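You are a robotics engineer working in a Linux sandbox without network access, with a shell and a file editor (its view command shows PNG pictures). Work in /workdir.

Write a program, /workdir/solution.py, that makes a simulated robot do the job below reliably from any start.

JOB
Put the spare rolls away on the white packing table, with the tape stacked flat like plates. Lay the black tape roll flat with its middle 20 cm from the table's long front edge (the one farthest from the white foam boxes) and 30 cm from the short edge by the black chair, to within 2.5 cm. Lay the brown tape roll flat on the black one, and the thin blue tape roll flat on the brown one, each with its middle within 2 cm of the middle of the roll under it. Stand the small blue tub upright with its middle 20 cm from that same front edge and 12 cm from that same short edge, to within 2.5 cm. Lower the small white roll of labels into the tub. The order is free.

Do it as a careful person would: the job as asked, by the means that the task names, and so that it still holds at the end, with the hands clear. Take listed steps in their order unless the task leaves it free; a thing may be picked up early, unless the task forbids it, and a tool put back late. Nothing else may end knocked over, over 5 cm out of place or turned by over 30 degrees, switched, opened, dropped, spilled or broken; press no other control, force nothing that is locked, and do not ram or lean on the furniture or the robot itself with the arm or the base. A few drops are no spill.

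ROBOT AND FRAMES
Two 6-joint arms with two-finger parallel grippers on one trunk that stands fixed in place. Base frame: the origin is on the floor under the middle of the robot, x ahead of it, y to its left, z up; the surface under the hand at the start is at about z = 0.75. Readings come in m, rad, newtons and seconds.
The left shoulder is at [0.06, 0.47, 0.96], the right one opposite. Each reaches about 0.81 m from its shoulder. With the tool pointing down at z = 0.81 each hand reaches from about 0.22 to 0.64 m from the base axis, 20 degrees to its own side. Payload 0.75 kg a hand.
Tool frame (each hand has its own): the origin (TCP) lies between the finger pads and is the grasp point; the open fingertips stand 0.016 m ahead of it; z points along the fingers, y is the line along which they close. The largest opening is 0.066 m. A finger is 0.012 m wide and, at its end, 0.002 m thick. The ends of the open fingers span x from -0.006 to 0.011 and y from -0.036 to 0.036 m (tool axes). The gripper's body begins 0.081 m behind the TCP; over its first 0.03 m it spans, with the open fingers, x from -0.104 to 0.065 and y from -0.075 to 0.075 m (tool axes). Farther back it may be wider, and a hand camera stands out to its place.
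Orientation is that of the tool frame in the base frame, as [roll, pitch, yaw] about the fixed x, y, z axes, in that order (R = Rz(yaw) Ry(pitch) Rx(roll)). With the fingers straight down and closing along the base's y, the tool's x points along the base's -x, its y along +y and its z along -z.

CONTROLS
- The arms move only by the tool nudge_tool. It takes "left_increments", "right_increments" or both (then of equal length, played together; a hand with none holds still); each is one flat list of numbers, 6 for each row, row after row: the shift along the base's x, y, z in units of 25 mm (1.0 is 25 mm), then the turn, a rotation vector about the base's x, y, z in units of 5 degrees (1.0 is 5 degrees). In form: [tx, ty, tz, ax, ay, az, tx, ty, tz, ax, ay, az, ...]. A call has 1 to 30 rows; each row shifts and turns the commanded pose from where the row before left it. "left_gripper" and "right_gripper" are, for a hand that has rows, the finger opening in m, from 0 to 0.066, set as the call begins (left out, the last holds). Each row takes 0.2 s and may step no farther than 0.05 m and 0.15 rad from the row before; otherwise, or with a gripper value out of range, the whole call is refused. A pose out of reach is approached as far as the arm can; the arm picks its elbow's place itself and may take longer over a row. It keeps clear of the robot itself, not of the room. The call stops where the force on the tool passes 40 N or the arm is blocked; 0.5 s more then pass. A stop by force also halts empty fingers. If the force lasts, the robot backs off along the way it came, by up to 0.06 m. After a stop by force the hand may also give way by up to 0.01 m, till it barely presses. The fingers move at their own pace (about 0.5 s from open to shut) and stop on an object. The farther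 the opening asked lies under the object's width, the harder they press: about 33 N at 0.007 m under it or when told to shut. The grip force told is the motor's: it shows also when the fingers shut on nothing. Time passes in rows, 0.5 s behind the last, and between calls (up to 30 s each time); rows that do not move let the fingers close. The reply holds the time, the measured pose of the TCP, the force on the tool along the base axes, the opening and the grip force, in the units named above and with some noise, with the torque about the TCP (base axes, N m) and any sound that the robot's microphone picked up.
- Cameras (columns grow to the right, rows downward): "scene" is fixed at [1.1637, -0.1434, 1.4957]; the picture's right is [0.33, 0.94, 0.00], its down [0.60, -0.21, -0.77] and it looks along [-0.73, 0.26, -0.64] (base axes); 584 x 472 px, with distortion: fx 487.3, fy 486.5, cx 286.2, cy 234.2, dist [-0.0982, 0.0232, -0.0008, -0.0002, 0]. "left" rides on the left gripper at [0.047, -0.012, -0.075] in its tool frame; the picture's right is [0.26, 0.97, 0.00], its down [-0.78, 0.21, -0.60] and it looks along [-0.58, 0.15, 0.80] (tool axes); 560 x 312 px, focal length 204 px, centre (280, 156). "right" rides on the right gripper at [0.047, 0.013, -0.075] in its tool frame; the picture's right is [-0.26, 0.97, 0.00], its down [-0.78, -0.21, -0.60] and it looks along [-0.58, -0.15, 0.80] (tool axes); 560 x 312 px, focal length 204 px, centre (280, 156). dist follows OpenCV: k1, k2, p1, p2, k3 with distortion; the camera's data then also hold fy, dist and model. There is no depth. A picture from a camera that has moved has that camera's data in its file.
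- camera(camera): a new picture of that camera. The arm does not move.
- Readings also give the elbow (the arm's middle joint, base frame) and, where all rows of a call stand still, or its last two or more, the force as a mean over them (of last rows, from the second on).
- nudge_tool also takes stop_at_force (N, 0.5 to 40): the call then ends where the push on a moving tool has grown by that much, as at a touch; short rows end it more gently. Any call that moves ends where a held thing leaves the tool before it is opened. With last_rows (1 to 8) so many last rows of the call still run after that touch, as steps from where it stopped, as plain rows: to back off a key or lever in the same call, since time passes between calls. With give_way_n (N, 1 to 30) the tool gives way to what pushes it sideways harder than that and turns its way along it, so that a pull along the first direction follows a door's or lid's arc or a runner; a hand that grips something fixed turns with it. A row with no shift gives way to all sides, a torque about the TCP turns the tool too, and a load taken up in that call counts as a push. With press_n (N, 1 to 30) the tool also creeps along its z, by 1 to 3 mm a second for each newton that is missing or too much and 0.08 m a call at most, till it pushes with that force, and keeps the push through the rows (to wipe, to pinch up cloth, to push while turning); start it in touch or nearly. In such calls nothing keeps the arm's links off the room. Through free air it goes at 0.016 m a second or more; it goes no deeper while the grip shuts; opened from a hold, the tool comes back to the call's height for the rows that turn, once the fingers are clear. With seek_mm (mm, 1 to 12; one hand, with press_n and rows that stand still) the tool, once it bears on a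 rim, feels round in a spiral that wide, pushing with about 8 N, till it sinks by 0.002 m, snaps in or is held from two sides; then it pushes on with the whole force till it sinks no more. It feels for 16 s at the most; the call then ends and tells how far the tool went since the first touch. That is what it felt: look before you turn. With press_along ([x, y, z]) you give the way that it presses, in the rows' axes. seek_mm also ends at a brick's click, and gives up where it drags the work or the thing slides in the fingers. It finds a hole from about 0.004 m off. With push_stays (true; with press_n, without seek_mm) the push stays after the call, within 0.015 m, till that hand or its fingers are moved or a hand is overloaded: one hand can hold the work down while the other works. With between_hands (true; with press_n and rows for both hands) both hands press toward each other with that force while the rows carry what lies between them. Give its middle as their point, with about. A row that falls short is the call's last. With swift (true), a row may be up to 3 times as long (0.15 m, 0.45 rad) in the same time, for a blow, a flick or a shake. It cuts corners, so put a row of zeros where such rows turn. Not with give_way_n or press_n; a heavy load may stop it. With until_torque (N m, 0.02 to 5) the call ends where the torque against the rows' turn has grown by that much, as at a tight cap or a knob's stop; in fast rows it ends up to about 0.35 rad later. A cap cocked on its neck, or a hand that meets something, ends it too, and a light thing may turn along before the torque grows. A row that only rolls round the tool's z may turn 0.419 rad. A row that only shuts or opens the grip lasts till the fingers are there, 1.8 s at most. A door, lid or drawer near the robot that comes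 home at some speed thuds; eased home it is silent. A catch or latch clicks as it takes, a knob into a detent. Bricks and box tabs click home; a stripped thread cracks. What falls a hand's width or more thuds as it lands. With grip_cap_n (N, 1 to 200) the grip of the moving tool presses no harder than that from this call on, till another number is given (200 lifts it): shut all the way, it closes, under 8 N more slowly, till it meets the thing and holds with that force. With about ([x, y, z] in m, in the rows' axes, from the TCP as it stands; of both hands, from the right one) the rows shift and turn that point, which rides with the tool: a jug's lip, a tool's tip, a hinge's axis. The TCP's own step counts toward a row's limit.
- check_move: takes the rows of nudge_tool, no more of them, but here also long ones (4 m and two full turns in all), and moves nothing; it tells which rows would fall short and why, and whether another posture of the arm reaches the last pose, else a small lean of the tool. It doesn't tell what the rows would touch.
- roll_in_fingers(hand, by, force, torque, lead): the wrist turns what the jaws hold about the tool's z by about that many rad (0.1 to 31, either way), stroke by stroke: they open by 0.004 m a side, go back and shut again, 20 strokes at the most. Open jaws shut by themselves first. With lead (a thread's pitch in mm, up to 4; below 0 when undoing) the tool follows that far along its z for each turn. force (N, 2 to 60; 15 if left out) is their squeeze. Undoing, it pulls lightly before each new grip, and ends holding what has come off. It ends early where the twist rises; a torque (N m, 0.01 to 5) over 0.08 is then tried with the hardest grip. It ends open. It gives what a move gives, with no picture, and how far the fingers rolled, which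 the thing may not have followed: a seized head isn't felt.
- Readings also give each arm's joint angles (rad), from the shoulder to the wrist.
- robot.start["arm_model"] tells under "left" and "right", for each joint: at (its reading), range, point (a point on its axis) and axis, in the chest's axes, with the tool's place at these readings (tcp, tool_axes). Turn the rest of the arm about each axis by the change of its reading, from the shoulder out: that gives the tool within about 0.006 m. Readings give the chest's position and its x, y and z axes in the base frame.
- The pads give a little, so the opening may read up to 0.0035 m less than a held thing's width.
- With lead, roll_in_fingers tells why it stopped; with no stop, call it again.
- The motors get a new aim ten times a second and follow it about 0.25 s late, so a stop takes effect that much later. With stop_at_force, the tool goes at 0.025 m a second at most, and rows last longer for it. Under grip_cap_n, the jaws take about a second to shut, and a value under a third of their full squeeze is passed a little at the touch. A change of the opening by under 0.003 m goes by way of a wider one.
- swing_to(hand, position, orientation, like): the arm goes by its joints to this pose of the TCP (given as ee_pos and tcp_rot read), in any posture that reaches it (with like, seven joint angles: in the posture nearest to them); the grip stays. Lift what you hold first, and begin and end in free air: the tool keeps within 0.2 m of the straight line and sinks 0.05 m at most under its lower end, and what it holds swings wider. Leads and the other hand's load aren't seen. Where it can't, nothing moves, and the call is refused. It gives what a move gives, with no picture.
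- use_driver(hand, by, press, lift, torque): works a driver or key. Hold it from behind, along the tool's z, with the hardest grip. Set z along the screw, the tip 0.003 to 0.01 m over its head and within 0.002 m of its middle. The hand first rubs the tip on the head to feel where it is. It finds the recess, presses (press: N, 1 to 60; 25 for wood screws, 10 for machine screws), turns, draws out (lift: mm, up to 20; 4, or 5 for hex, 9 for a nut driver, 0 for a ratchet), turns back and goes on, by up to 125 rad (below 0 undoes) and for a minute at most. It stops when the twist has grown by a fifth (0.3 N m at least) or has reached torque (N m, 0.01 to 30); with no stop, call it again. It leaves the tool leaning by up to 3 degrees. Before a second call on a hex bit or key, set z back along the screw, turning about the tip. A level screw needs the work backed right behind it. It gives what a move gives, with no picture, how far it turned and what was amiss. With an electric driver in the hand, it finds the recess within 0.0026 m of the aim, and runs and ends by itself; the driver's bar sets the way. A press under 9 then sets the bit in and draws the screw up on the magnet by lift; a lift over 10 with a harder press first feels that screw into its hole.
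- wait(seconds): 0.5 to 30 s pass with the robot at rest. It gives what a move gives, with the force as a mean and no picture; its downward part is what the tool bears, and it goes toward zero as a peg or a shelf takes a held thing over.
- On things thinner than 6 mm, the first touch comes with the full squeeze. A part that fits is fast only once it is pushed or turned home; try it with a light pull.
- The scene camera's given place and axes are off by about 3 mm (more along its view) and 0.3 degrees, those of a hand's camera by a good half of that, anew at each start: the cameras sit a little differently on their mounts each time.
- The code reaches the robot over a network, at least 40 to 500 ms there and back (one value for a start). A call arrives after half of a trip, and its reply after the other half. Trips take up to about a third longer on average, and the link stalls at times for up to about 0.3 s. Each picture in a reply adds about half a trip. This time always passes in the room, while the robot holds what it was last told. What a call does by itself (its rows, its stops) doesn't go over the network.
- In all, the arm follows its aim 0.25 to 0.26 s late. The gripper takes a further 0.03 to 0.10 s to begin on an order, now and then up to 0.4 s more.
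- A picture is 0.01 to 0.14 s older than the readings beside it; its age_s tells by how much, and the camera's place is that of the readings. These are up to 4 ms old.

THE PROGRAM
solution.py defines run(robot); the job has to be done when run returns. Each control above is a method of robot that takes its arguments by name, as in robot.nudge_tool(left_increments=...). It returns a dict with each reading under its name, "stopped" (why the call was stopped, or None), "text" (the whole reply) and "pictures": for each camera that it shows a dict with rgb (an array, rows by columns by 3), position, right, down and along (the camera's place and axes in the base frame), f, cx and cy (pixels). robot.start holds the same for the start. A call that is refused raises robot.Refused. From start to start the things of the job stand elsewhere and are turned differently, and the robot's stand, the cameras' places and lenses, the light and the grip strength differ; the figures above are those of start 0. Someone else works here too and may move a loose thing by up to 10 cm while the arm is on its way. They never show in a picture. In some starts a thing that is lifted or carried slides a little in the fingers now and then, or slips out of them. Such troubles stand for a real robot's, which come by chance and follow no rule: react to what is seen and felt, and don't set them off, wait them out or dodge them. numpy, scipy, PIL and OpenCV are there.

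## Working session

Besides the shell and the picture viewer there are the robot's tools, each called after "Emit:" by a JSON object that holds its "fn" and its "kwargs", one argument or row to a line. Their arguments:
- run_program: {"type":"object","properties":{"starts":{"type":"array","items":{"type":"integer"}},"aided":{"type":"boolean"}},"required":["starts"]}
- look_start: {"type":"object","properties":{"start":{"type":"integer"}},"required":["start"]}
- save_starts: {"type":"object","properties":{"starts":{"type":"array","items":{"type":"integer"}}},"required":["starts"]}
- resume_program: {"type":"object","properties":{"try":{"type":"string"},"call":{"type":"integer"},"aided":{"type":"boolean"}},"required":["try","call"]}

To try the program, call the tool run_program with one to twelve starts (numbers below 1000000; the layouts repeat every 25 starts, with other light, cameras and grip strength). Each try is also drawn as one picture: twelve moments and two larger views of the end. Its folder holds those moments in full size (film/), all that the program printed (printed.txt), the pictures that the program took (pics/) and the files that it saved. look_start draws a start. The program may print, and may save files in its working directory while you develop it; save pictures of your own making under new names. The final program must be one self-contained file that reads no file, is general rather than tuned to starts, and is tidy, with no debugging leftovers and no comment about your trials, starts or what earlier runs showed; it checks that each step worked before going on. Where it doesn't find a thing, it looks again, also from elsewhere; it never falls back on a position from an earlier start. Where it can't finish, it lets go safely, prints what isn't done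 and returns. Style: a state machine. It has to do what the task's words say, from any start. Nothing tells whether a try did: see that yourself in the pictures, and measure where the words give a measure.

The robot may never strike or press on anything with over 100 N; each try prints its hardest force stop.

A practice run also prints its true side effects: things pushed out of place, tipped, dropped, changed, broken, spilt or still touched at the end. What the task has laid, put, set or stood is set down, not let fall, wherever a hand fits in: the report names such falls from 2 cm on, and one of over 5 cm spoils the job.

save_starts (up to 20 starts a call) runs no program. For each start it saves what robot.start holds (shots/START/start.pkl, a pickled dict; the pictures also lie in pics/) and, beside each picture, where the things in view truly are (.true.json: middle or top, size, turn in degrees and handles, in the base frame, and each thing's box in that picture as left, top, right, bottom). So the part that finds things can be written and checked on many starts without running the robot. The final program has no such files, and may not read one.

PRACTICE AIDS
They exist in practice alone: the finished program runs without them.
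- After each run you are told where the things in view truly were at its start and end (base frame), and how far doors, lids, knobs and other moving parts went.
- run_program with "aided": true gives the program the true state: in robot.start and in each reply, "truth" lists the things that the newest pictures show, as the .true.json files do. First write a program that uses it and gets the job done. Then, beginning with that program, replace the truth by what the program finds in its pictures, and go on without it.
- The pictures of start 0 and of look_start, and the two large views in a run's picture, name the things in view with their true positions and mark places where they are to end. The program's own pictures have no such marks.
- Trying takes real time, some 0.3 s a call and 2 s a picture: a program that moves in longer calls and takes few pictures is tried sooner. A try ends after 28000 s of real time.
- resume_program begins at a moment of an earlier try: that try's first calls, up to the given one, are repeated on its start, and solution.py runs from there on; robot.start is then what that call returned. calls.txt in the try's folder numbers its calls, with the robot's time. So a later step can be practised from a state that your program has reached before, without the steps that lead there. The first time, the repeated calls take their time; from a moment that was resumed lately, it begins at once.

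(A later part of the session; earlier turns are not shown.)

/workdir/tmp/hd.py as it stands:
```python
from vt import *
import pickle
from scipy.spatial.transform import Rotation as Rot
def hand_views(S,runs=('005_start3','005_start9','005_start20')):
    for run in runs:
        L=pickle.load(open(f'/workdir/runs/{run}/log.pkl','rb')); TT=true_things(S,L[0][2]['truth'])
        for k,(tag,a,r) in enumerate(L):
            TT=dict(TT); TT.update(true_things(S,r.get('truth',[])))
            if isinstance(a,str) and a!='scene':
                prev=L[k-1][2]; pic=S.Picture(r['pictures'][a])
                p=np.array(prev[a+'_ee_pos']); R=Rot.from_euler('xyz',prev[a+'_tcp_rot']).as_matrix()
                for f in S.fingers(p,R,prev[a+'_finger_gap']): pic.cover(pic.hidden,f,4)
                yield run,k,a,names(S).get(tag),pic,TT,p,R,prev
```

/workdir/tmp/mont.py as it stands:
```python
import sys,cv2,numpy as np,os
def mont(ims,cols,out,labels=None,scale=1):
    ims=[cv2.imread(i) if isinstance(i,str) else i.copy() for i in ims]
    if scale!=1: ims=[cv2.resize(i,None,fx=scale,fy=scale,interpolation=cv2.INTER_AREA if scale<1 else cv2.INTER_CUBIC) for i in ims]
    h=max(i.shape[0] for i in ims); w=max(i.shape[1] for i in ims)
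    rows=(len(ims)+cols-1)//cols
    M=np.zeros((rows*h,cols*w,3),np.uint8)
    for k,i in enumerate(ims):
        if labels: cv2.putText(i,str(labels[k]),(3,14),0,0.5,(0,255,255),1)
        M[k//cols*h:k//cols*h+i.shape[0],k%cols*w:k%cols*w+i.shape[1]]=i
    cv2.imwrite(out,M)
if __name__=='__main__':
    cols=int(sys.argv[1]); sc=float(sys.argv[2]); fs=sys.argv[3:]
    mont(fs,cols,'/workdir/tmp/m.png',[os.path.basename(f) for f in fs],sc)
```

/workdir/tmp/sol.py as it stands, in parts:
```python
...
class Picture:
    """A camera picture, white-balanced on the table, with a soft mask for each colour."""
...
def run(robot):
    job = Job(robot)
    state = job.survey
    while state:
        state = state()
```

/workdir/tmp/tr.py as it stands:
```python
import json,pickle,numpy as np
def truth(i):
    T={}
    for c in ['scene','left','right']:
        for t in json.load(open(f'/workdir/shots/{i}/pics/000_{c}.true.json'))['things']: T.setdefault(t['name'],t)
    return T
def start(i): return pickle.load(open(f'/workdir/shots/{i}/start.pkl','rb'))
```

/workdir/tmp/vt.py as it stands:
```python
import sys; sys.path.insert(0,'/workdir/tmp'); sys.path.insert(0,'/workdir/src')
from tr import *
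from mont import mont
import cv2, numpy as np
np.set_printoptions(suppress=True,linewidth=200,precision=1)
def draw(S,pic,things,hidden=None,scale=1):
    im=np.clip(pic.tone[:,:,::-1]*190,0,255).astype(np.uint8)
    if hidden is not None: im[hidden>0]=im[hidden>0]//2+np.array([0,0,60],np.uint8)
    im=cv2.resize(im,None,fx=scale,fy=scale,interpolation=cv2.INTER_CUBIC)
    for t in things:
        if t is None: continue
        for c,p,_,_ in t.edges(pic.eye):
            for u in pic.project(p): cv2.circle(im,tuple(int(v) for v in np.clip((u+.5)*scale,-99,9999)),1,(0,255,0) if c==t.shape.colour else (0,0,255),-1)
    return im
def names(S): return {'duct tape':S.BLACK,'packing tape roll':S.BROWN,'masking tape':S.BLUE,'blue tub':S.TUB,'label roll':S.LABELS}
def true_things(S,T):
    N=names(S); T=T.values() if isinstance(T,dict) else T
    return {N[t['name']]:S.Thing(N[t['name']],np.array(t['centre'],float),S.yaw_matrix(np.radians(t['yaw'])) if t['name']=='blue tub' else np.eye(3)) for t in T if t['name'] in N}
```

```bash
cd /workdir && head -c 14000 runs/006_start0/printed.txt
```

```text
0s #0 survey
     go#2 miss [-0.1 -0.9  4.2] F [-1.3  0.3  5. ] gap 65.8 
     go#4 miss [ 0.1 -0.4 -0.9] F [ 0.  -9.5  4.8] gap 65.5 
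     find#5 black q0.91 s1.00 l0 [-6.8 12.5  0. ] tl0 | brown q0.89 s1.00 l0 [-5.3 10.8  0. ] tl0 | blue q0.92 s1.00 l0 [-3.9 11.4  0.5] tl0 | navy q0.82 s1.00 l0 [-1.9 10.  -0. ] tl0 | paper q0.96 s1.00 l0 [-6.2 11.4  0. ] tl0 ['black', 'brown', 'blue', 'navy', 'paper']
13s #5 choose
    black tape roll left final cost 0.88 tilt 20 [313.2 130.5 774. ] [427.  -49.7 750. ]
13s #5 approach
     go#8 miss [ 4.4 -5.9  1.8] F [-0.2 -2.4  6.1] gap 46.2 
     find#9 black q0.91 s1.00 l0 [-6.8 12.5  0. ] tl0 | brown q0.89 s1.00 l0 [-5.3 10.8  0. ] tl0 | blue q0.93 s1.00 l0 [-3.9 11.4  0.5] tl0 | navy q0.81 s1.00 l0 [-1.8 10.  -0. ] tl0 | paper q0.96 s1.00 l0 [-6.2 11.4  0. ] tl0 []
24s #9 descend
     calib ['black 0.90 17'] [-0.1  0.1  0.1  0.   1.7  0.5] [-5.1  4.6]
     locate#10 black q0.91 s0.59 l0 [-5.7 11.4 -0.7] tl0 [ 1.2 -1.1 -0.7]
     go#11 miss [ 1.3  2.7 -0.7] F [-6.2  8.2  5.3] gap 46.2 
     go#12 miss [-0.5 -1.2 -0.6] F [  5.3 -13.8  -5.6] gap 46.2 
     calib ['black 0.87 2'] [-0.1  0.1  0.1  0.1  1.9  0.7] [-5.5  5.1]
     locate#13 black q0.89 s0.56 l0 [-6.5 11.3 -0.5] tl0 [ 0.3 -1.2 -0.5]
     go#14 miss [-0.2 -0.7  2.2] F [-5.2  5.1  6.1] gap 46.2 contact?
     go#15 miss [-2.   0.7 -0.1] F [-1.1  1.1 -8.7] gap 46.2 
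     calib [] [-0.1  0.1  0.1  0.1  1.9  0.7] [-5.5  5.1]
     locate#16 black q0.79 s0.39 l0 [-6.3 10.5 -0.3] tl0 [ 0.5 -2.  -0.3]
31s #16 grip
33s #17 lift
     go#18 miss [ 1.1 -1.4  2.4] F [  0.7  -1.1 -12. ] gap 19.8 
     hold#19 True black q0.83 s0.40 l0 [-7.  10.7 -0.1] tl1 [ 10.  -45.7  33. ] [-19.5  -0.6] gap 19.8
34s #19 carry
     go#20 miss [ 5.3 -3.1 12.6] F [-13.8  19.2  -0.5] gap 19.8 
38s #20 align
     hold#21 True black q0.86 s0.39 l1 [-6.5  7.6 -0.7] tl1 [  9.5 -45.5  34.4] [-19.5  -0.7] gap 19.8
     find#22 brown q0.88 s0.92 l0 [-5.4 10.8  0. ] tl0 | blue q0.93 s1.00 l0 [-3.9 11.4  0.5] tl0 | navy q0.80 s1.00 l0 [-1.8 10.  -0. ] tl0 []
     go#23 miss [-1.7 -0.2  1.3] F [-13.5  20.8  -0.8] gap 19.8 
40s #23 lower
     go#24 miss [-0.7 -0.9  1.7] F [ 3.1 -3.5  3. ] gap 19.8 contact?
     go#25 miss [-1.8  1.  -1.8] F [-8.9 12.4  3.3] gap 19.8 contact?
     go#26 miss [-2.7  2.6 -6. ] F [-9.6 17.5  2.9] gap 19.8 contact?
42s #26 check_rest
42s #27 release
44s #28 withdraw
     go#29 miss [-2.9  1.5 -2.8] F [ 13.8 -19.5  -3.6] gap 45.6 
46s #29 survey
     go#30 miss [ 0.4  1.5 -1.9] F [-14.   22.7  -7.4] gap 45.6 
     go#33 miss [1.8 0.  2.7] F [1.4 0.6 5.7] gap 45.6 
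     find#34 black q0.92 s0.99 l0 [-4.8 11.   0. ] tl0 | brown q0.89 s1.00 l0 [-5.3 10.8  0. ] tl0 | blue q0.94 s1.00 l0 [-3.9 11.4  0.5] tl0 | navy q0.80 s1.00 l0 [-1.6 10.  -0. ] tl0 | paper q0.96 s1.00 l0 [-6.2 11.4  0. ] tl0 []
56s #34 choose
    brown tape roll right final cost 0.03 tilt 0 [ 286.7 -132.2  774. ] [431.2 -49.  798. ]
56s #34 approach
     go#37 miss [-0.7  3.4  0.1] F [0.9 1.5 4.6] gap 43.9 
     find#38 black q0.91 s0.99 l0 [-4.8 11.   0. ] tl0 | brown q0.85 s1.00 l0 [-5.2 10.7  0. ] tl0 | blue q0.92 s1.00 l0 [-3.9 11.4  0.5] tl0 | navy q0.81 s1.00 l0 [-1.7 10.  -0. ] tl0 | paper q0.96 s1.00 l0 [-6.2 11.4  0. ] tl0 []
65s #38 descend
     calib ['black 0.87 4', 'brown 0.92 9', 'navy 0.92 16'] [ 0.1 -0.1  0.   0.2  0.4  3.1] [-2.7  5.5]
     locate#39 brown q0.93 s0.67 l0 [-5.7  8.4  0.4] tl0 [-0.4 -2.5  0.4]
     go#40 miss [ 1.6 -0.9  0.9] F [0.9 1.9 6.1] gap 43.9 
     calib ['black 0.87 2', 'brown 0.91 3'] [ 0.1 -0.1 -0.   0.1  0.6  3.4] [-2.3  7.4]
     locate#41 brown q0.91 s0.57 l0 [-5.9  9.3  0.4] tl0 [-0.6 -1.5  0.4]
     go#42 miss [1.3 1.4 0.2] F [2.6 1.6 5.7] gap 43.9 contact?
     go#43 miss [-0.7 -1.  -0.7] F [-7.6 -9.2  3.5] gap 43.9 
     calib ['brown 0.74 2'] [ 0.1 -0.1 -0.   0.1  0.7  3.5] [-2.1  7.8]
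     locate#44 brown q0.73 s0.46 l0 [-6.3  9.5  0.2] tl0 [-1.  -1.3  0.2]
71s #44 grip
73s #45 lift
     go#46 miss [-0.9 -0.6 -0.3] F [  0.2  -1.2 -11.4] gap 16.8 
     hold#47 True brown q0.80 s0.35 l0 [-6.2  9.7  0.2] tl0 [ 3.  44.7  8.9] [-0.3 -0.2] gap 16.8
74s #47 carry
     go#48 miss [ 5.3 -1.3  7.7] F [-13.7 -14.1  -1.6] gap 16.8 
78s #48 align
     hold#49 True brown q0.78 s0.33 l1 [-6.7  9.4  0.6] tl0 [ 2.7 44.7  9.3] [-0.9  0. ] gap 16.8
     find#50 blue q0.93 s1.00 l0 [-3.9 11.4  0.5] tl0 | navy q0.78 s1.00 l0 [-1.8  9.9 -0. ] tl0 []
     calib [] [ 0.1 -0.1 -0.   0.1  0.7  3.5] [-2.1  7.8]
     go#51 miss [-1.   0.9  1. ] F [1.9 2.5 3.1] gap 16.8 
79s #51 lower
     go#52 miss [-1.2  1.  -0.6] F [2.9 3.6 3.7] gap 16.8 contact?
     go#53 miss [-1.1  0.2 -2.3] F [5.7 3.9 6.2] gap 16.8 contact?
     go#54 miss [-1.5 -0.4 -6.9] F [ 5.4  4.6 13.7] gap 16.8 contact?
82s #54 check_rest
82s #55 release
84s #56 withdraw
     go#57 miss [-1.  -2.6 -4.6] F [ 7.8  7.6 -5.2] gap 43.5 
86s #57 survey
     go#58 miss [0.4 0.3 0.4] F [-19.4 -18.6  -7.9] gap 43.5 
     go#60 miss [ 1.6 -1.  -0.7] F [  0.3 -11.6   5.3] gap 43.5 
     find#61 black q0.87 s0.25 l0 [-4.6 11.1  0. ] tl0 | brown q0.82 s0.85 l0 [-4.8 11.3  0. ] tl0 | blue q0.93 s1.00 l0 [-3.9 11.4  0.5] tl0 | navy q0.80 s1.00 l0 [-1.6 10.  -0. ] tl0 | paper q0.96 s1.00 l0 [-6.2 11.4  0. ] tl0 []
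95s #61 choose
    blue tub right final cost 0.94 tilt 20 [ 613.4 -122.   794. ] [ 427.4 -229.7  750. ]
95s #61 approach
     go#64 miss [-1.6  1.7  1.7] F [-0.6  0.4  5.8] gap 36.1 
     find#65 brown q0.83 s0.85 l0 [-4.9 11.3  0. ] tl0 | blue q0.93 s1.00 l0 [-3.9 11.4  0.5] tl0 | navy q0.81 s1.00 l0 [-1.6 10.  -0. ] tl0 | paper q0.96 s1.00 l0 [-6.2 11.4  0. ] tl0 []
105s #65 descend
     calib ['navy 0.92 5'] [ 0.1 -0.1 -0.   0.1  0.7  3.5] [-1.9  7.7]
     locate#66 navy q0.92 s0.49 l0 [-6.2 10.  -0.8] tl0 [-4.6  0.  -0.8]
     go#67 miss [-1.1  0.3 -2.7] F [-17.4  -9.3   0.8] gap 36.1 
     go#68 miss [ 1.4 -0.4  3.4] F [-10.1  -6.3   0.8] gap 36.1 
     go#69 miss [ 1.2 -0.1  3.1] F [10.5  6.  -5.6] gap 36.1 
     go#70 miss [-2.2 -2.  -4.2] F [ 0.3  0.2 -7.2] gap 36.1 
     calib [] [ 0.1 -0.1 -0.   0.1  0.7  3.5] [-1.9  7.7]
     locate#71 navy q0.89 s0.39 l0 [-6.5 10.1 -0.8] tl0 [-4.9  0.1 -0.8]
     go#72 miss [ 0.5 -0.   0.1] F [-17.8  -9.    3.5] gap 36.1 contact?
     go#73 miss [-1.   1.3 -0.1] F [-20.1 -10.    1.6] gap 36.1 
     calib [] [ 0.1 -0.1 -0.   0.1  0.7  3.5] [-1.9  7.7]
     locate#74 navy q0.69 s0.31 l0 [-8.9 10.6  0.8] tl0 [-7.3  0.6  0.8]
113s #74 grip
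115s #75 lift
     go#76 miss [0.1 1.4 5.3] F [ 1.6  0.2 -8.7] gap 2.4 
     hold#77 True navy q0.75 s0.24 l2 [-5.8  9.8 -0.2] tl1 [12.4 58.9 32.8] [-20.1   4.4] gap 2.4
117s #77 carry
     go#78 miss [ 1.  -1.4 -5.3] F [13.8  4.8 -7.6] gap 2.4 
120s #78 align
     hold#79 True navy q0.78 s0.29 l3 [ 0.7 13.3 -3.9] tl2 [ 7.5 58.5 37.8] [-19.1   2.7] gap 2.4
     find#80 brown q0.81 s0.85 l0 [-4.8 11.3  0. ] tl0 | blue q0.93 s1.00 l0 [-3.9 11.4  0.5] tl0 | paper q0.96 s1.00 l0 [-6.1 11.4  0. ] tl0 []
     go#81 miss [-0.1 -2.  -2.1] F [15.4  4.  -6.3] gap 2.4 
     go#82 miss [ 1.2 -0.1  1.6] F [-0.7 -0.3  3.2] gap 2.4 
123s #82 lower
     go#83 miss [-0.1  0.5 -0.5] F [2.6 0.8 5.3] gap 2.4 contact?
     go#84 miss [ 0.1  0.7 -1. ] F [2.7 1.8 5.3] gap 2.4 contact?
     go#85 miss [-0.8  0.4 -2.1] F [2.5 0.2 6.9] gap 2.4 contact?
     go#86 miss [-1.4 -0.2 -6.5] F [ 1.7 -0.8 12.8] gap 2.4 contact?
126s #86 check_rest
126s #86 release
128s #87 withdraw
     go#88 miss [-3.9  1.3 -3.9] F [10.9  4.5 -5. ] gap 36.3 
129s #88 survey
     go#89 miss [-2.5  0.7 -2.1] F [ 1.6  0.  -8.1] gap 36.3 
     go#91 miss [ 0.2 -0.2  3.3] F [-1.4 -0.9  3.5] gap 36.3 
     find#92 black q0.90 s0.27 l0 [-4.7 11.1  0. ] tl0 | brown q0.80 s0.85 l0 [-4.8 11.3  0. ] tl0 | blue q0.93 s1.00 l0 [-3.9 11.4  0.5] tl0 | navy q0.94 s1.00 l0 [-2.7 10.6 -0. ] tl0 | paper q0.96 s1.00 l0 [-6.2 11.4  0. ] tl0 []
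137s #92 choose
    roll of labels right final cost 0.13 tilt 0 [304.8  -6.6 787. ] [ 426.3 -231.4  754. ]
137s #92 approach
     go#96 miss [2.6 0.7 0.9] F [0.4 3.4 5.6] gap 65.9 
     find#97 brown q0.83 s0.85 l0 [-4.8 11.3  0. ] tl0 | blue q0.94 s1.00 l0 [-3.9 11.4  0.5] tl0 | navy q0.95 s1.00 l0 [-2.8 10.6 -0. ] tl0 | paper q0.96 s1.00 l0 [-6.1 11.4  0. ] tl0 []
148s #97 descend
     calib ['paper 0.89 1'] [ 0.2 -0.1 -0.   0.1  0.6  3.6] [-2.   7.9]
     locate#98 paper q0.89 s1.00 l0 [-6.3 10.4  0.1] tl0 [-0.1 -1.   0.1]
     go#99 miss [-1.2  1.6  0.9] F [0.8 3.1 5.7] gap 65.9 
     calib ['blue 0.85 5', 'paper 0.86 1'] [ 0.2 -0.1 -0.   0.1  0.6  3.9] [-2.2  7.7]
     locate#100 paper q0.87 s1.00 l0 [-7.2 10.6  0.8] tl0 [-1.1 -0.8  0.8]
     go#101 miss [2.  0.2 2. ] F [1.4 1.5 4.6] gap 65.9 contact?
     go#102 miss [ 0.  -0.4  0.9] F [ -8.8 -15.5   1.3] gap 65.9 
     calib ['blue 0.85 4'] [ 0.3 -0.1 -0.   0.1  0.7  4. ] [-2.1  7.6]
     locate#103 None 
154s #103 withdraw
     go#104 miss [-0.8 -0.8 -1. ] F [-0.3 -0.2 -7.4] gap 65.9 
156s #104 survey
     go#105 miss [-2.  -2.2  3.5] F [-10.8 -19.5  -7. ] gap 65.9 
     go#108 miss [ 2.2 -0.4  5.3] F [-0.2  0.9  6. ] gap 65.9 
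     find#109 black q0.90 s0.27 l0 [-4.7 11.   0. ] tl0 | brown q0.83 s0.85 l0 [-4.8 11.3  0. ] tl0 | blue q0.94 s1.00 l0 [-3.9 11.4  0.5] tl0 | navy q0.93 s1.00 l0 [-2.8 10.6 -0. ] tl0 | paper q0.96 s1.00 l0 [-6.2 11.4  0. ] tl0 []
166s #109 choose
    roll of labels right final cost 0.12 tilt 0 [304.8  -6.6 787. ] [ 426.2 -231.4  754. ]
166s #109 approach
     go#113 miss [2.2 4.7 6.6] F [2.3 4.8 4.1] gap 65.9 
     find#114 brown q0.83 s0.85 l0 [-4.8 11.3  0. ] tl0 | blue q0.93 s1.00 l0 [-3.9 11.4  0.5] tl0 | navy q0.93 s1.00 l0 [-2.9 10.6 -0. ] tl0 | paper q0.96 s1.00 l0 [-6.1 11.4  0. ] tl0 []
178s #114 descend
     calib ['blue 0.91 1', 'paper 0.93 1'] [ 0.2 -0.1 -0.   0.2  0.6  3.9] [-2.1  7.5]
     locate#115 paper q0.92 s1.00 l0 [-7.1 10.6  0.3] tl0 [-0.9 -0.8  0.3]
     go#116 miss [-2.7 -0.2 -4.6] F [1.2 3.3 5.4] gap 65.9 
     go#117 miss [ 2.  -2.  -0.5] F [1.4 0.7 4.9] gap 65.9 
     go#118 miss [0.1 1.7 2.8] F [2.2 5.  4. ] gap 65.9 
     go#119 miss [-0.6 -0.1 -0.4] F [ -8.3 -14.4  -2.1] gap 65.9 
     calib ['blue 0.88 4', 'paper 0.89 1'] [ 0.2 -0.1 -0.   0.2  0.6  4. ] [-2.1  7.5]
     locate#120 paper q0.89 s1.00 l0 [-7.4 10.5  0.9] tl0 [-1.3 -0.9  0.9]
     go#121 miss [-0.2  0.9 -1.8] F [1.3 2.9 4.3] gap 65.9 contact?
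     go#122 miss [-1.   0.9 -2.7] F [ -9.4 -14.    2.6] gap 65.9 
     go#123 miss [ 1.8 -1.1 -1.8] F [ -6.2 -12.4   3.1] gap 65.9 
     go#124 miss [-2.3 -0.6 -0.2] F [ -7.6 -13.1   4. ] gap 65.9 
     calib ['blue 0.84 3'] [ 0.2 -0.  -0.   0.2  0.6  4. ] [-2.   7.5]
     locate#125 None 
188s #125 withdraw
     go#126 miss [0.  0.6 1.1] F [-0.3 -0.2 -7.8] gap 65.9 
190s #126 survey
     go#127 miss [-1.5 -1.9  1.9] F [-10.7 -18.7  -7.1] gap 65.9 
     go#130 miss [1.3 0.5 4.3] F [-0.7 -1.2  5.9] gap 65.9 
     find#131 black q0.90 s0.27 l0 [-4.7 11.  -0. ] tl0 | brown q0.82 s0.85 l0 [-4.8 11.3  0. ] tl0 | blue q0.94 s1.00 l0 [-3.9 11.4  0.5] tl0 | navy q0.93 s1.00 l0 [-2.8 10.6 -0. ] tl0 | paper q0.96 s1.00 l0 [-6.2 11.4  0. ] tl0 []
200s #131 choose
    roll of labels right final cost 0.12 tilt 0 [304.8  -6.6 787. ] [ 426.2 -231.4  754. ]
200s #131 approach
     go#135 miss [ 1.8 -0.5 -0.2] F [2.2 2.8 4.7] gap 65.9 
     find#136 brown q0.82 s0.85 l0 [-4.8 11.3  0. ] tl0 | blue q0.93 s1.00 l0 [-3.9 11.4  0.5] tl0 | navy q0.95 s1.00 l0 [-2.8 10.6 -0. ] tl0 | paper q0.96 s1.00 l0 [-6.1 11.4  0. ] tl0 []
211s #136 descend
     calib ['paper 0.90 1'] [ 0.2 -0.  -0.   0.2  0.6  4. ] [-2.1  7.7]
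     locate#137 paper q0.90 s1.00 l0 [-7.1 10.6  0.2] tl0 [-0.9 -0.7  0.2]
     go#138 miss [ 1.4  2.9 -0.4] F [0.8 2.7 5.8] gap 65.9 
     go#139 miss [-1.  -0.4 -0.4] F [ -8.3 -16.2   0.9] gap 65.9 
     calib ['blue 0.80 3', 'paper 0.89 1'] [ 0.2 -0.  -0.   0.2  0.6  4. ] [-2.1  7.7]
     locate#140 paper q0.88 s1.00 l0 [-7.5 10.6  1. ] tl0 [-1.4 -0.8  1. ]
     go#141 miss [-0.5  1.   2.8] F [1.3 2.2 5.7] gap 65.9 contact?
     go#142 miss [-0.  -0.3  1.2] F [ 5.1 10.3 -6.8] gap 65.9 
     calib ['blue 0.86 4'] [ 0.2 -0.  -0.   0.2  0.6  4.1] [-2.1  7.6]
     locate#143 None 
218s #143 withdraw
     go#144 miss [-0.  -1.8 -1.1] F [ 0.  -0.9 -8.2] gap 65.9 
220s #144 survey
     go#145 miss [-0.  -1.3  0.9] F [-10.3 -20.   -6.9] gap 65.9 
     go#148 miss [ 1.6 -2.   4.7] F [-1.1 -0.4  5.7] gap 65.9 
     find#149 black q0.90 s0.27 l0 [-4.6 11.1 -0. ] tl0 | brown q0.81 s0.85 l0 [-4.9 11.3  0. ] tl0 | blue q0.94 s1.00 l0 [-3.9 11.4  0.5] tl0 | navy q0.95 s1.00 l0 [-2.8 10.6 -0. ] tl0 | paper q0.96 s1.00 l0 [-6.1 11.4  0. ] tl0 []
230s #149 choose
    roll of labels right final cost 0.13 tilt 0 [304.9  -6.6 787. ] [ 426.2 -231.4  754. ]
230s #149 approach
     go#153 miss [-1.6  3.7 -0.1] F [1.  2.7 5.8] gap 65.9 
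     find#154 brown q0.81 s0.85 l0 [-4.8 11.2  0. ] tl0 | blue q0.93 s1.00 l0 [-3.9 11.4  0.5] tl0 | navy q0.93 s1.00 l0 [-2.9 10.6 -0. ] tl0 | paper q0.96 s1.00 l0 [-6.1 11.4  0. ] tl0 []
242s #154 descend
     calib ['paper 0.89 1'] [ 0.2 -0.   0.   0.2  0.6  4.1] [-2.1  7.7]
     locate#155 paper q0.89 s1.00 l0 [-7.  10.9  0.2] tl0 [-0.9 -0.5  0.2]
     go#156 miss [ 4.6 -1.9 -0.7] F [1.8 2.  5.6] gap 65.9 
     go#157 miss [-0.3  1.5  2.2] F [-3.5 -4.8  3.7] gap 65.9 
     go#158 miss [-2.8 -3.9 -2.1] F [ 1.3  2.2 -6.6] gap 65.9 
     go#159 miss [2.1 1.8 1. ] F [10.3 18.  -4.3] gap 65.9 
     calib ['blue 0.87 4', 'paper 0.86 1'] [ 0.2 -0.   0.   0.2  0.6  4.1] [-2.1  7.7]
     locate#160 paper q0.85 s1.00 l0 [-7.5 10.5  1. ] tl0 [-1.3 -0.9  1. ]
     go#161 miss [ 1.9  2.5 -0.8] F [1.5 3.  5.2] gap 65.9 contact?
     go#162 miss [ 1.6  1.7 -0.5] F [ -7.6 -12.9   0.9] gap 65.9 
     calib ['blue 0.87 3'] [ 0.3 -0.   0.   0.2  0.6  4.1] [-2.1  7.7]
     locate#163 None 
250s #163 withdraw
     go#164 miss [-1.2 -1.4 -0.9] F [-0.5 -0.2 -7.5] gap 65.9 
252s #164 survey
     go#165 miss [-2.1 -1.8  2.3] F [ -9.8 -18.2  -6.3] gap 65.9 
     go#168 miss [ 2.  -1.4  3.8] F [-1.1  0.8  6.9] gap 65.9 
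     find#169 black q0.90 s0.27 l0 [-4.6 11.1
```

View /workdir/runs/006_start0/film.png

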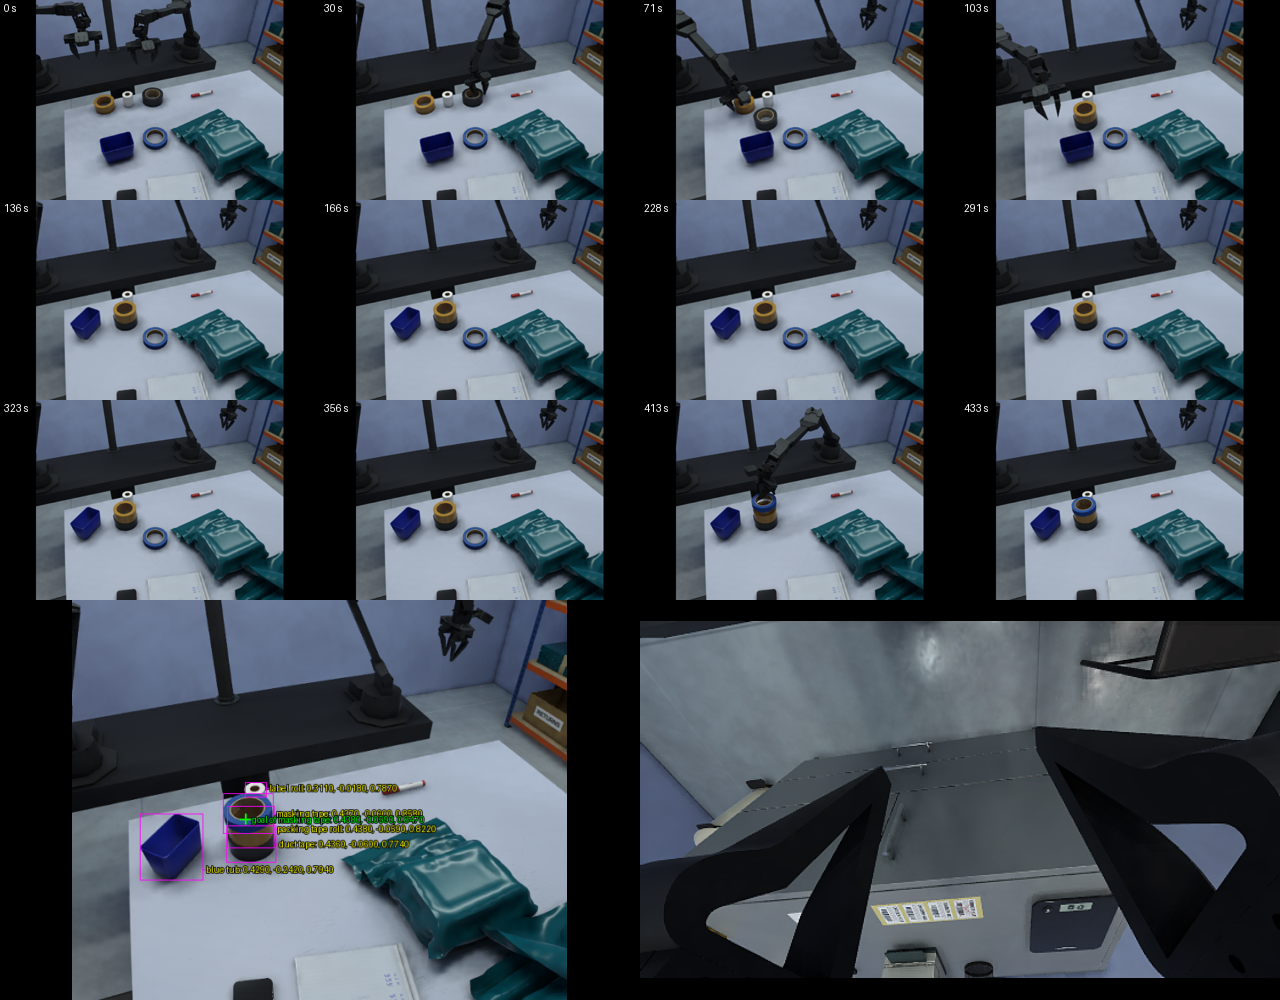

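```bash
cd /workdir/runs/006_start0 && python ../../tmp/mont.py 3 1 d098_loc.jpg d100_loc.jpg d103_loc.jpg d016_loc.jpg d021_hold.jpg d049_hold.jpg d066_loc.jpg d074_loc.jpg d077_hold.jpg d079_hold.jpg d256_loc.jpg d261_hold.jpg; ls pics | head -5
```

```text
000_left.json
000_left.png
000_right.json
000_right.png
000_scene.json
```

View /workdir/tmp/m.png

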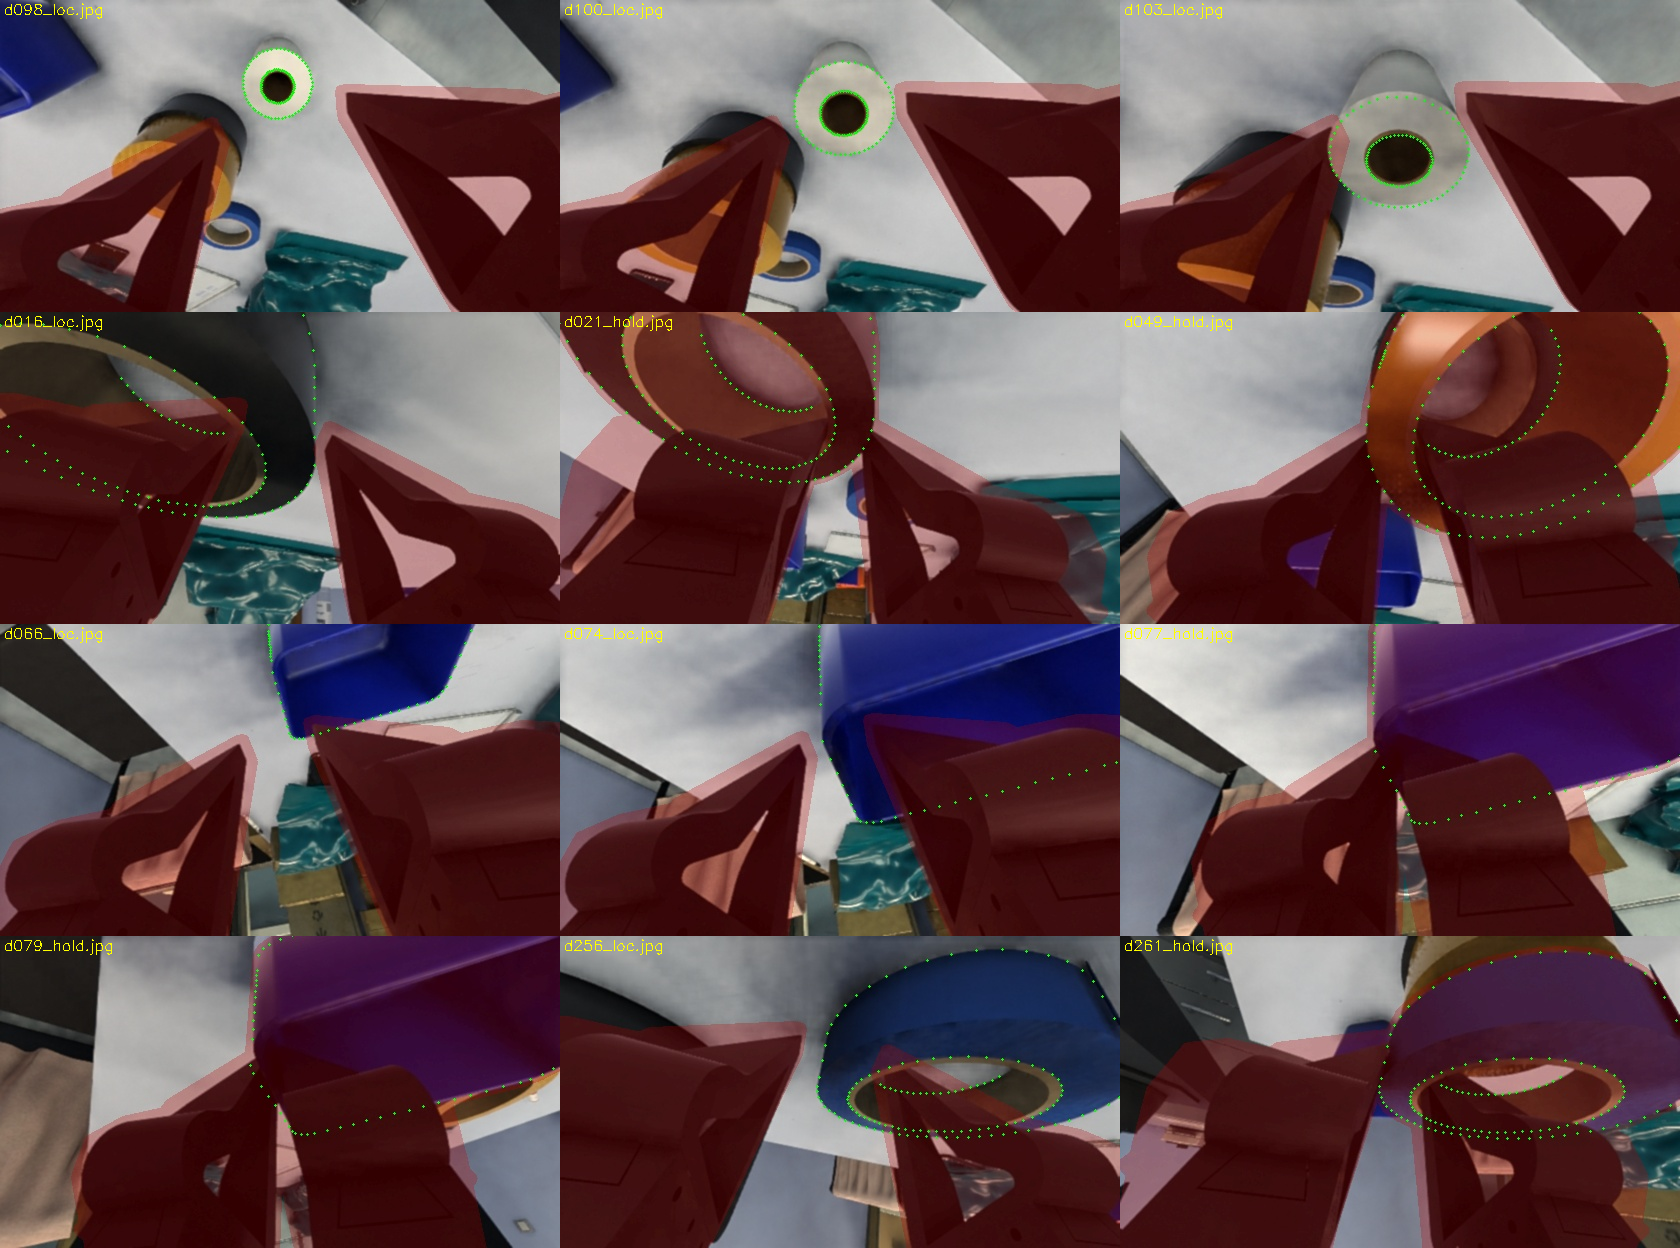

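```bash
cd /workdir/runs/006_start0 && ls pics | grep -v json | tr '\n' ' ' | head -c 1500; echo; sed -n 95,104p calls.txt; cat pics/$(ls pics | grep right.json | sed -n 12p) | head -c 600
```

```text
000_left.png 000_right.png 000_scene.png 007_scene.png 012_scene.png 013_left.png 016_left.png 020_left.png 023_left.png 026_left.png 027_scene.png 032_scene.png 040_scene.png 045_scene.png 046_right.png 048_right.png 052_right.png 055_right.png 058_right.png 059_scene.png 064_scene.png 071_scene.png 076_scene.png 077_right.png 082_right.png 086_right.png 089_right.png 092_right.png 093_scene.png 107_scene.png 113_scene.png 114_right.png 116_right.png 119_right.png 127_scene.png 133_scene.png 134_right.png 139_right.png 145_right.png 152_scene.png 158_scene.png 159_right.png 162_right.png 165_right.png 172_scene.png 177_scene.png 178_right.png 183_right.png 186_right.png 193_scene.png 198_scene.png 199_right.png 202_right.png 205_right.png 212_scene.png 217_scene.png 218_right.png 221_right.png 224_right.png 231_scene.png 236_scene.png 237_right.png 242_right.png 246_right.png 253_scene.png 258_scene.png 259_right.png 261_right.png 264_right.png 270_scene.png 275_scene.png 276_left.png 279_left.png 283_left.png 286_left.png 288_left.png 289_scene.png 296_scene.png 303_scene.png 
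95 146.6 s nudge_tool
96 147.9 s nudge_tool
97 148.2 s camera
98 148.6 s camera
99 150.4 s nudge_tool
100 150.6 s camera
101 152.6 s nudge_tool
102 153.5 s nudge_tool
103 153.7 s camera
104 155.7 s nudge_tool
{"position": [0.2651, -0.0422, 0.985], "right": [-0.555, 0.8318, 0.0051], "down": [0.6656, 0.4404, 0.6025], "along": [0.4989, 0.3378, -0.7982], "f": 204.2, "cx": 280.0, "cy": 156.0, "age_s": 0.028}
```

```bash
cd /workdir/tmp && cat > t12.py <<'EOF'
from vt import *
import sol as S, json
def load(f):
    d=json.load(open(f[:-4]+'.json')); d['rgb']=cv2.imread(f)[:,:,::-1].copy(); return S.Picture(d)
ims=[]
for n in (114,116,119):
    p=load(f'/workdir/runs/006_start0/pics/{n}_right.png')
    r,g,b=np.moveaxis(p.tone,2,0); w=(r-b)/(r+b+.1)
    print(n); print(' '.join(f'{v*100:3.0f}' for v in p.light[20:230:6,279])); print(' '.join(f'{v*100:3.0f}' for v in w[20:230:6,279]))
    ims+= [draw(S,p,[]),cv2.cvtColor(np.clip(128+w*1500,0,255).astype('uint8'),cv2.COLOR_GRAY2BGR),cv2.cvtColor((p.masks[4]*255).astype('uint8'),cv2.COLOR_GRAY2BGR)]
from hd import hand_views
for run,k,h,sh,p,TT,*_ in hand_views(S):
    if sh is S.LABELS and (run[-2:],k) in (('t3',20),('t9',64),('20',57)):
        r,g,b=np.moveaxis(p.tone,2,0); w=(r-b)/(r+b+.1)
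        ims+= [draw(S,p,[]),cv2.cvtColor(np.clip(128+w*1500,0,255).astype('uint8'),cv2.COLOR_GRAY2BGR),cv2.cvtColor((p.masks[4]*255).astype('uint8'),cv2.COLOR_GRAY2BGR)]
mont(ims,3,'m.png',scale=.7)
EOF
python t12.py
```

```text
114
 93  90  77  54  73 118 118 118 116   1   5  11  14  15 100 102 102  95  94  97  98  98  97  98  99  99  99  98  97  97  99 101 100 100  95
  0   0  -0  -0   0   7   7   7  10  19  29  32  34  32  10   6   6   0  -0   0   0   0  -0  -0   0   0   0   0   0   0   0   0   0   0   0
116
 91  89  83  69  59  74  76  98 102 101  95  92  45   6   9  12  12  13  12  50  95  90  83  87  92  94  94  96  98  96  96  96  96  99 100
  0   1  -0  -0  -0   0   1   4   6   6   5   5  25  28  35  34  35  33  35  27   6   6   5  -0   0  -0   0   0   0  -0  -0  -0   0   1   0
119
 90  87  83  79  71  47  61  72  74  71  69  68  84  84  81  79  75  74  72  17  12  10   9  11  11  10   9  24  78  76  76  95  92  94  97
 -0  -0  -0  -0  -0  -1  -0  -0   0  -0  -0  -0   3   4   4   4   4   3   5  37  35  34  35  35  35  34  31  34   5   6   5   1   0   0  -0Traceback (most recent call last):
  File "/workdir/tmp/t12.py", line 12, in <module>
    for run,k,h,sh,p,TT,*_ in hand_views(S):
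                              ~~~~~~~~~~^^^
  File "/workdir/tmp/hd.py", line 12, in hand_views
    for f in S.fingers(p,R,prev[a+'_finger_gap']): pic.cover(pic.hidden,f,4)
             ^^^^^^^^^
AttributeError: module 'sol' has no attribute 'fingers'
```

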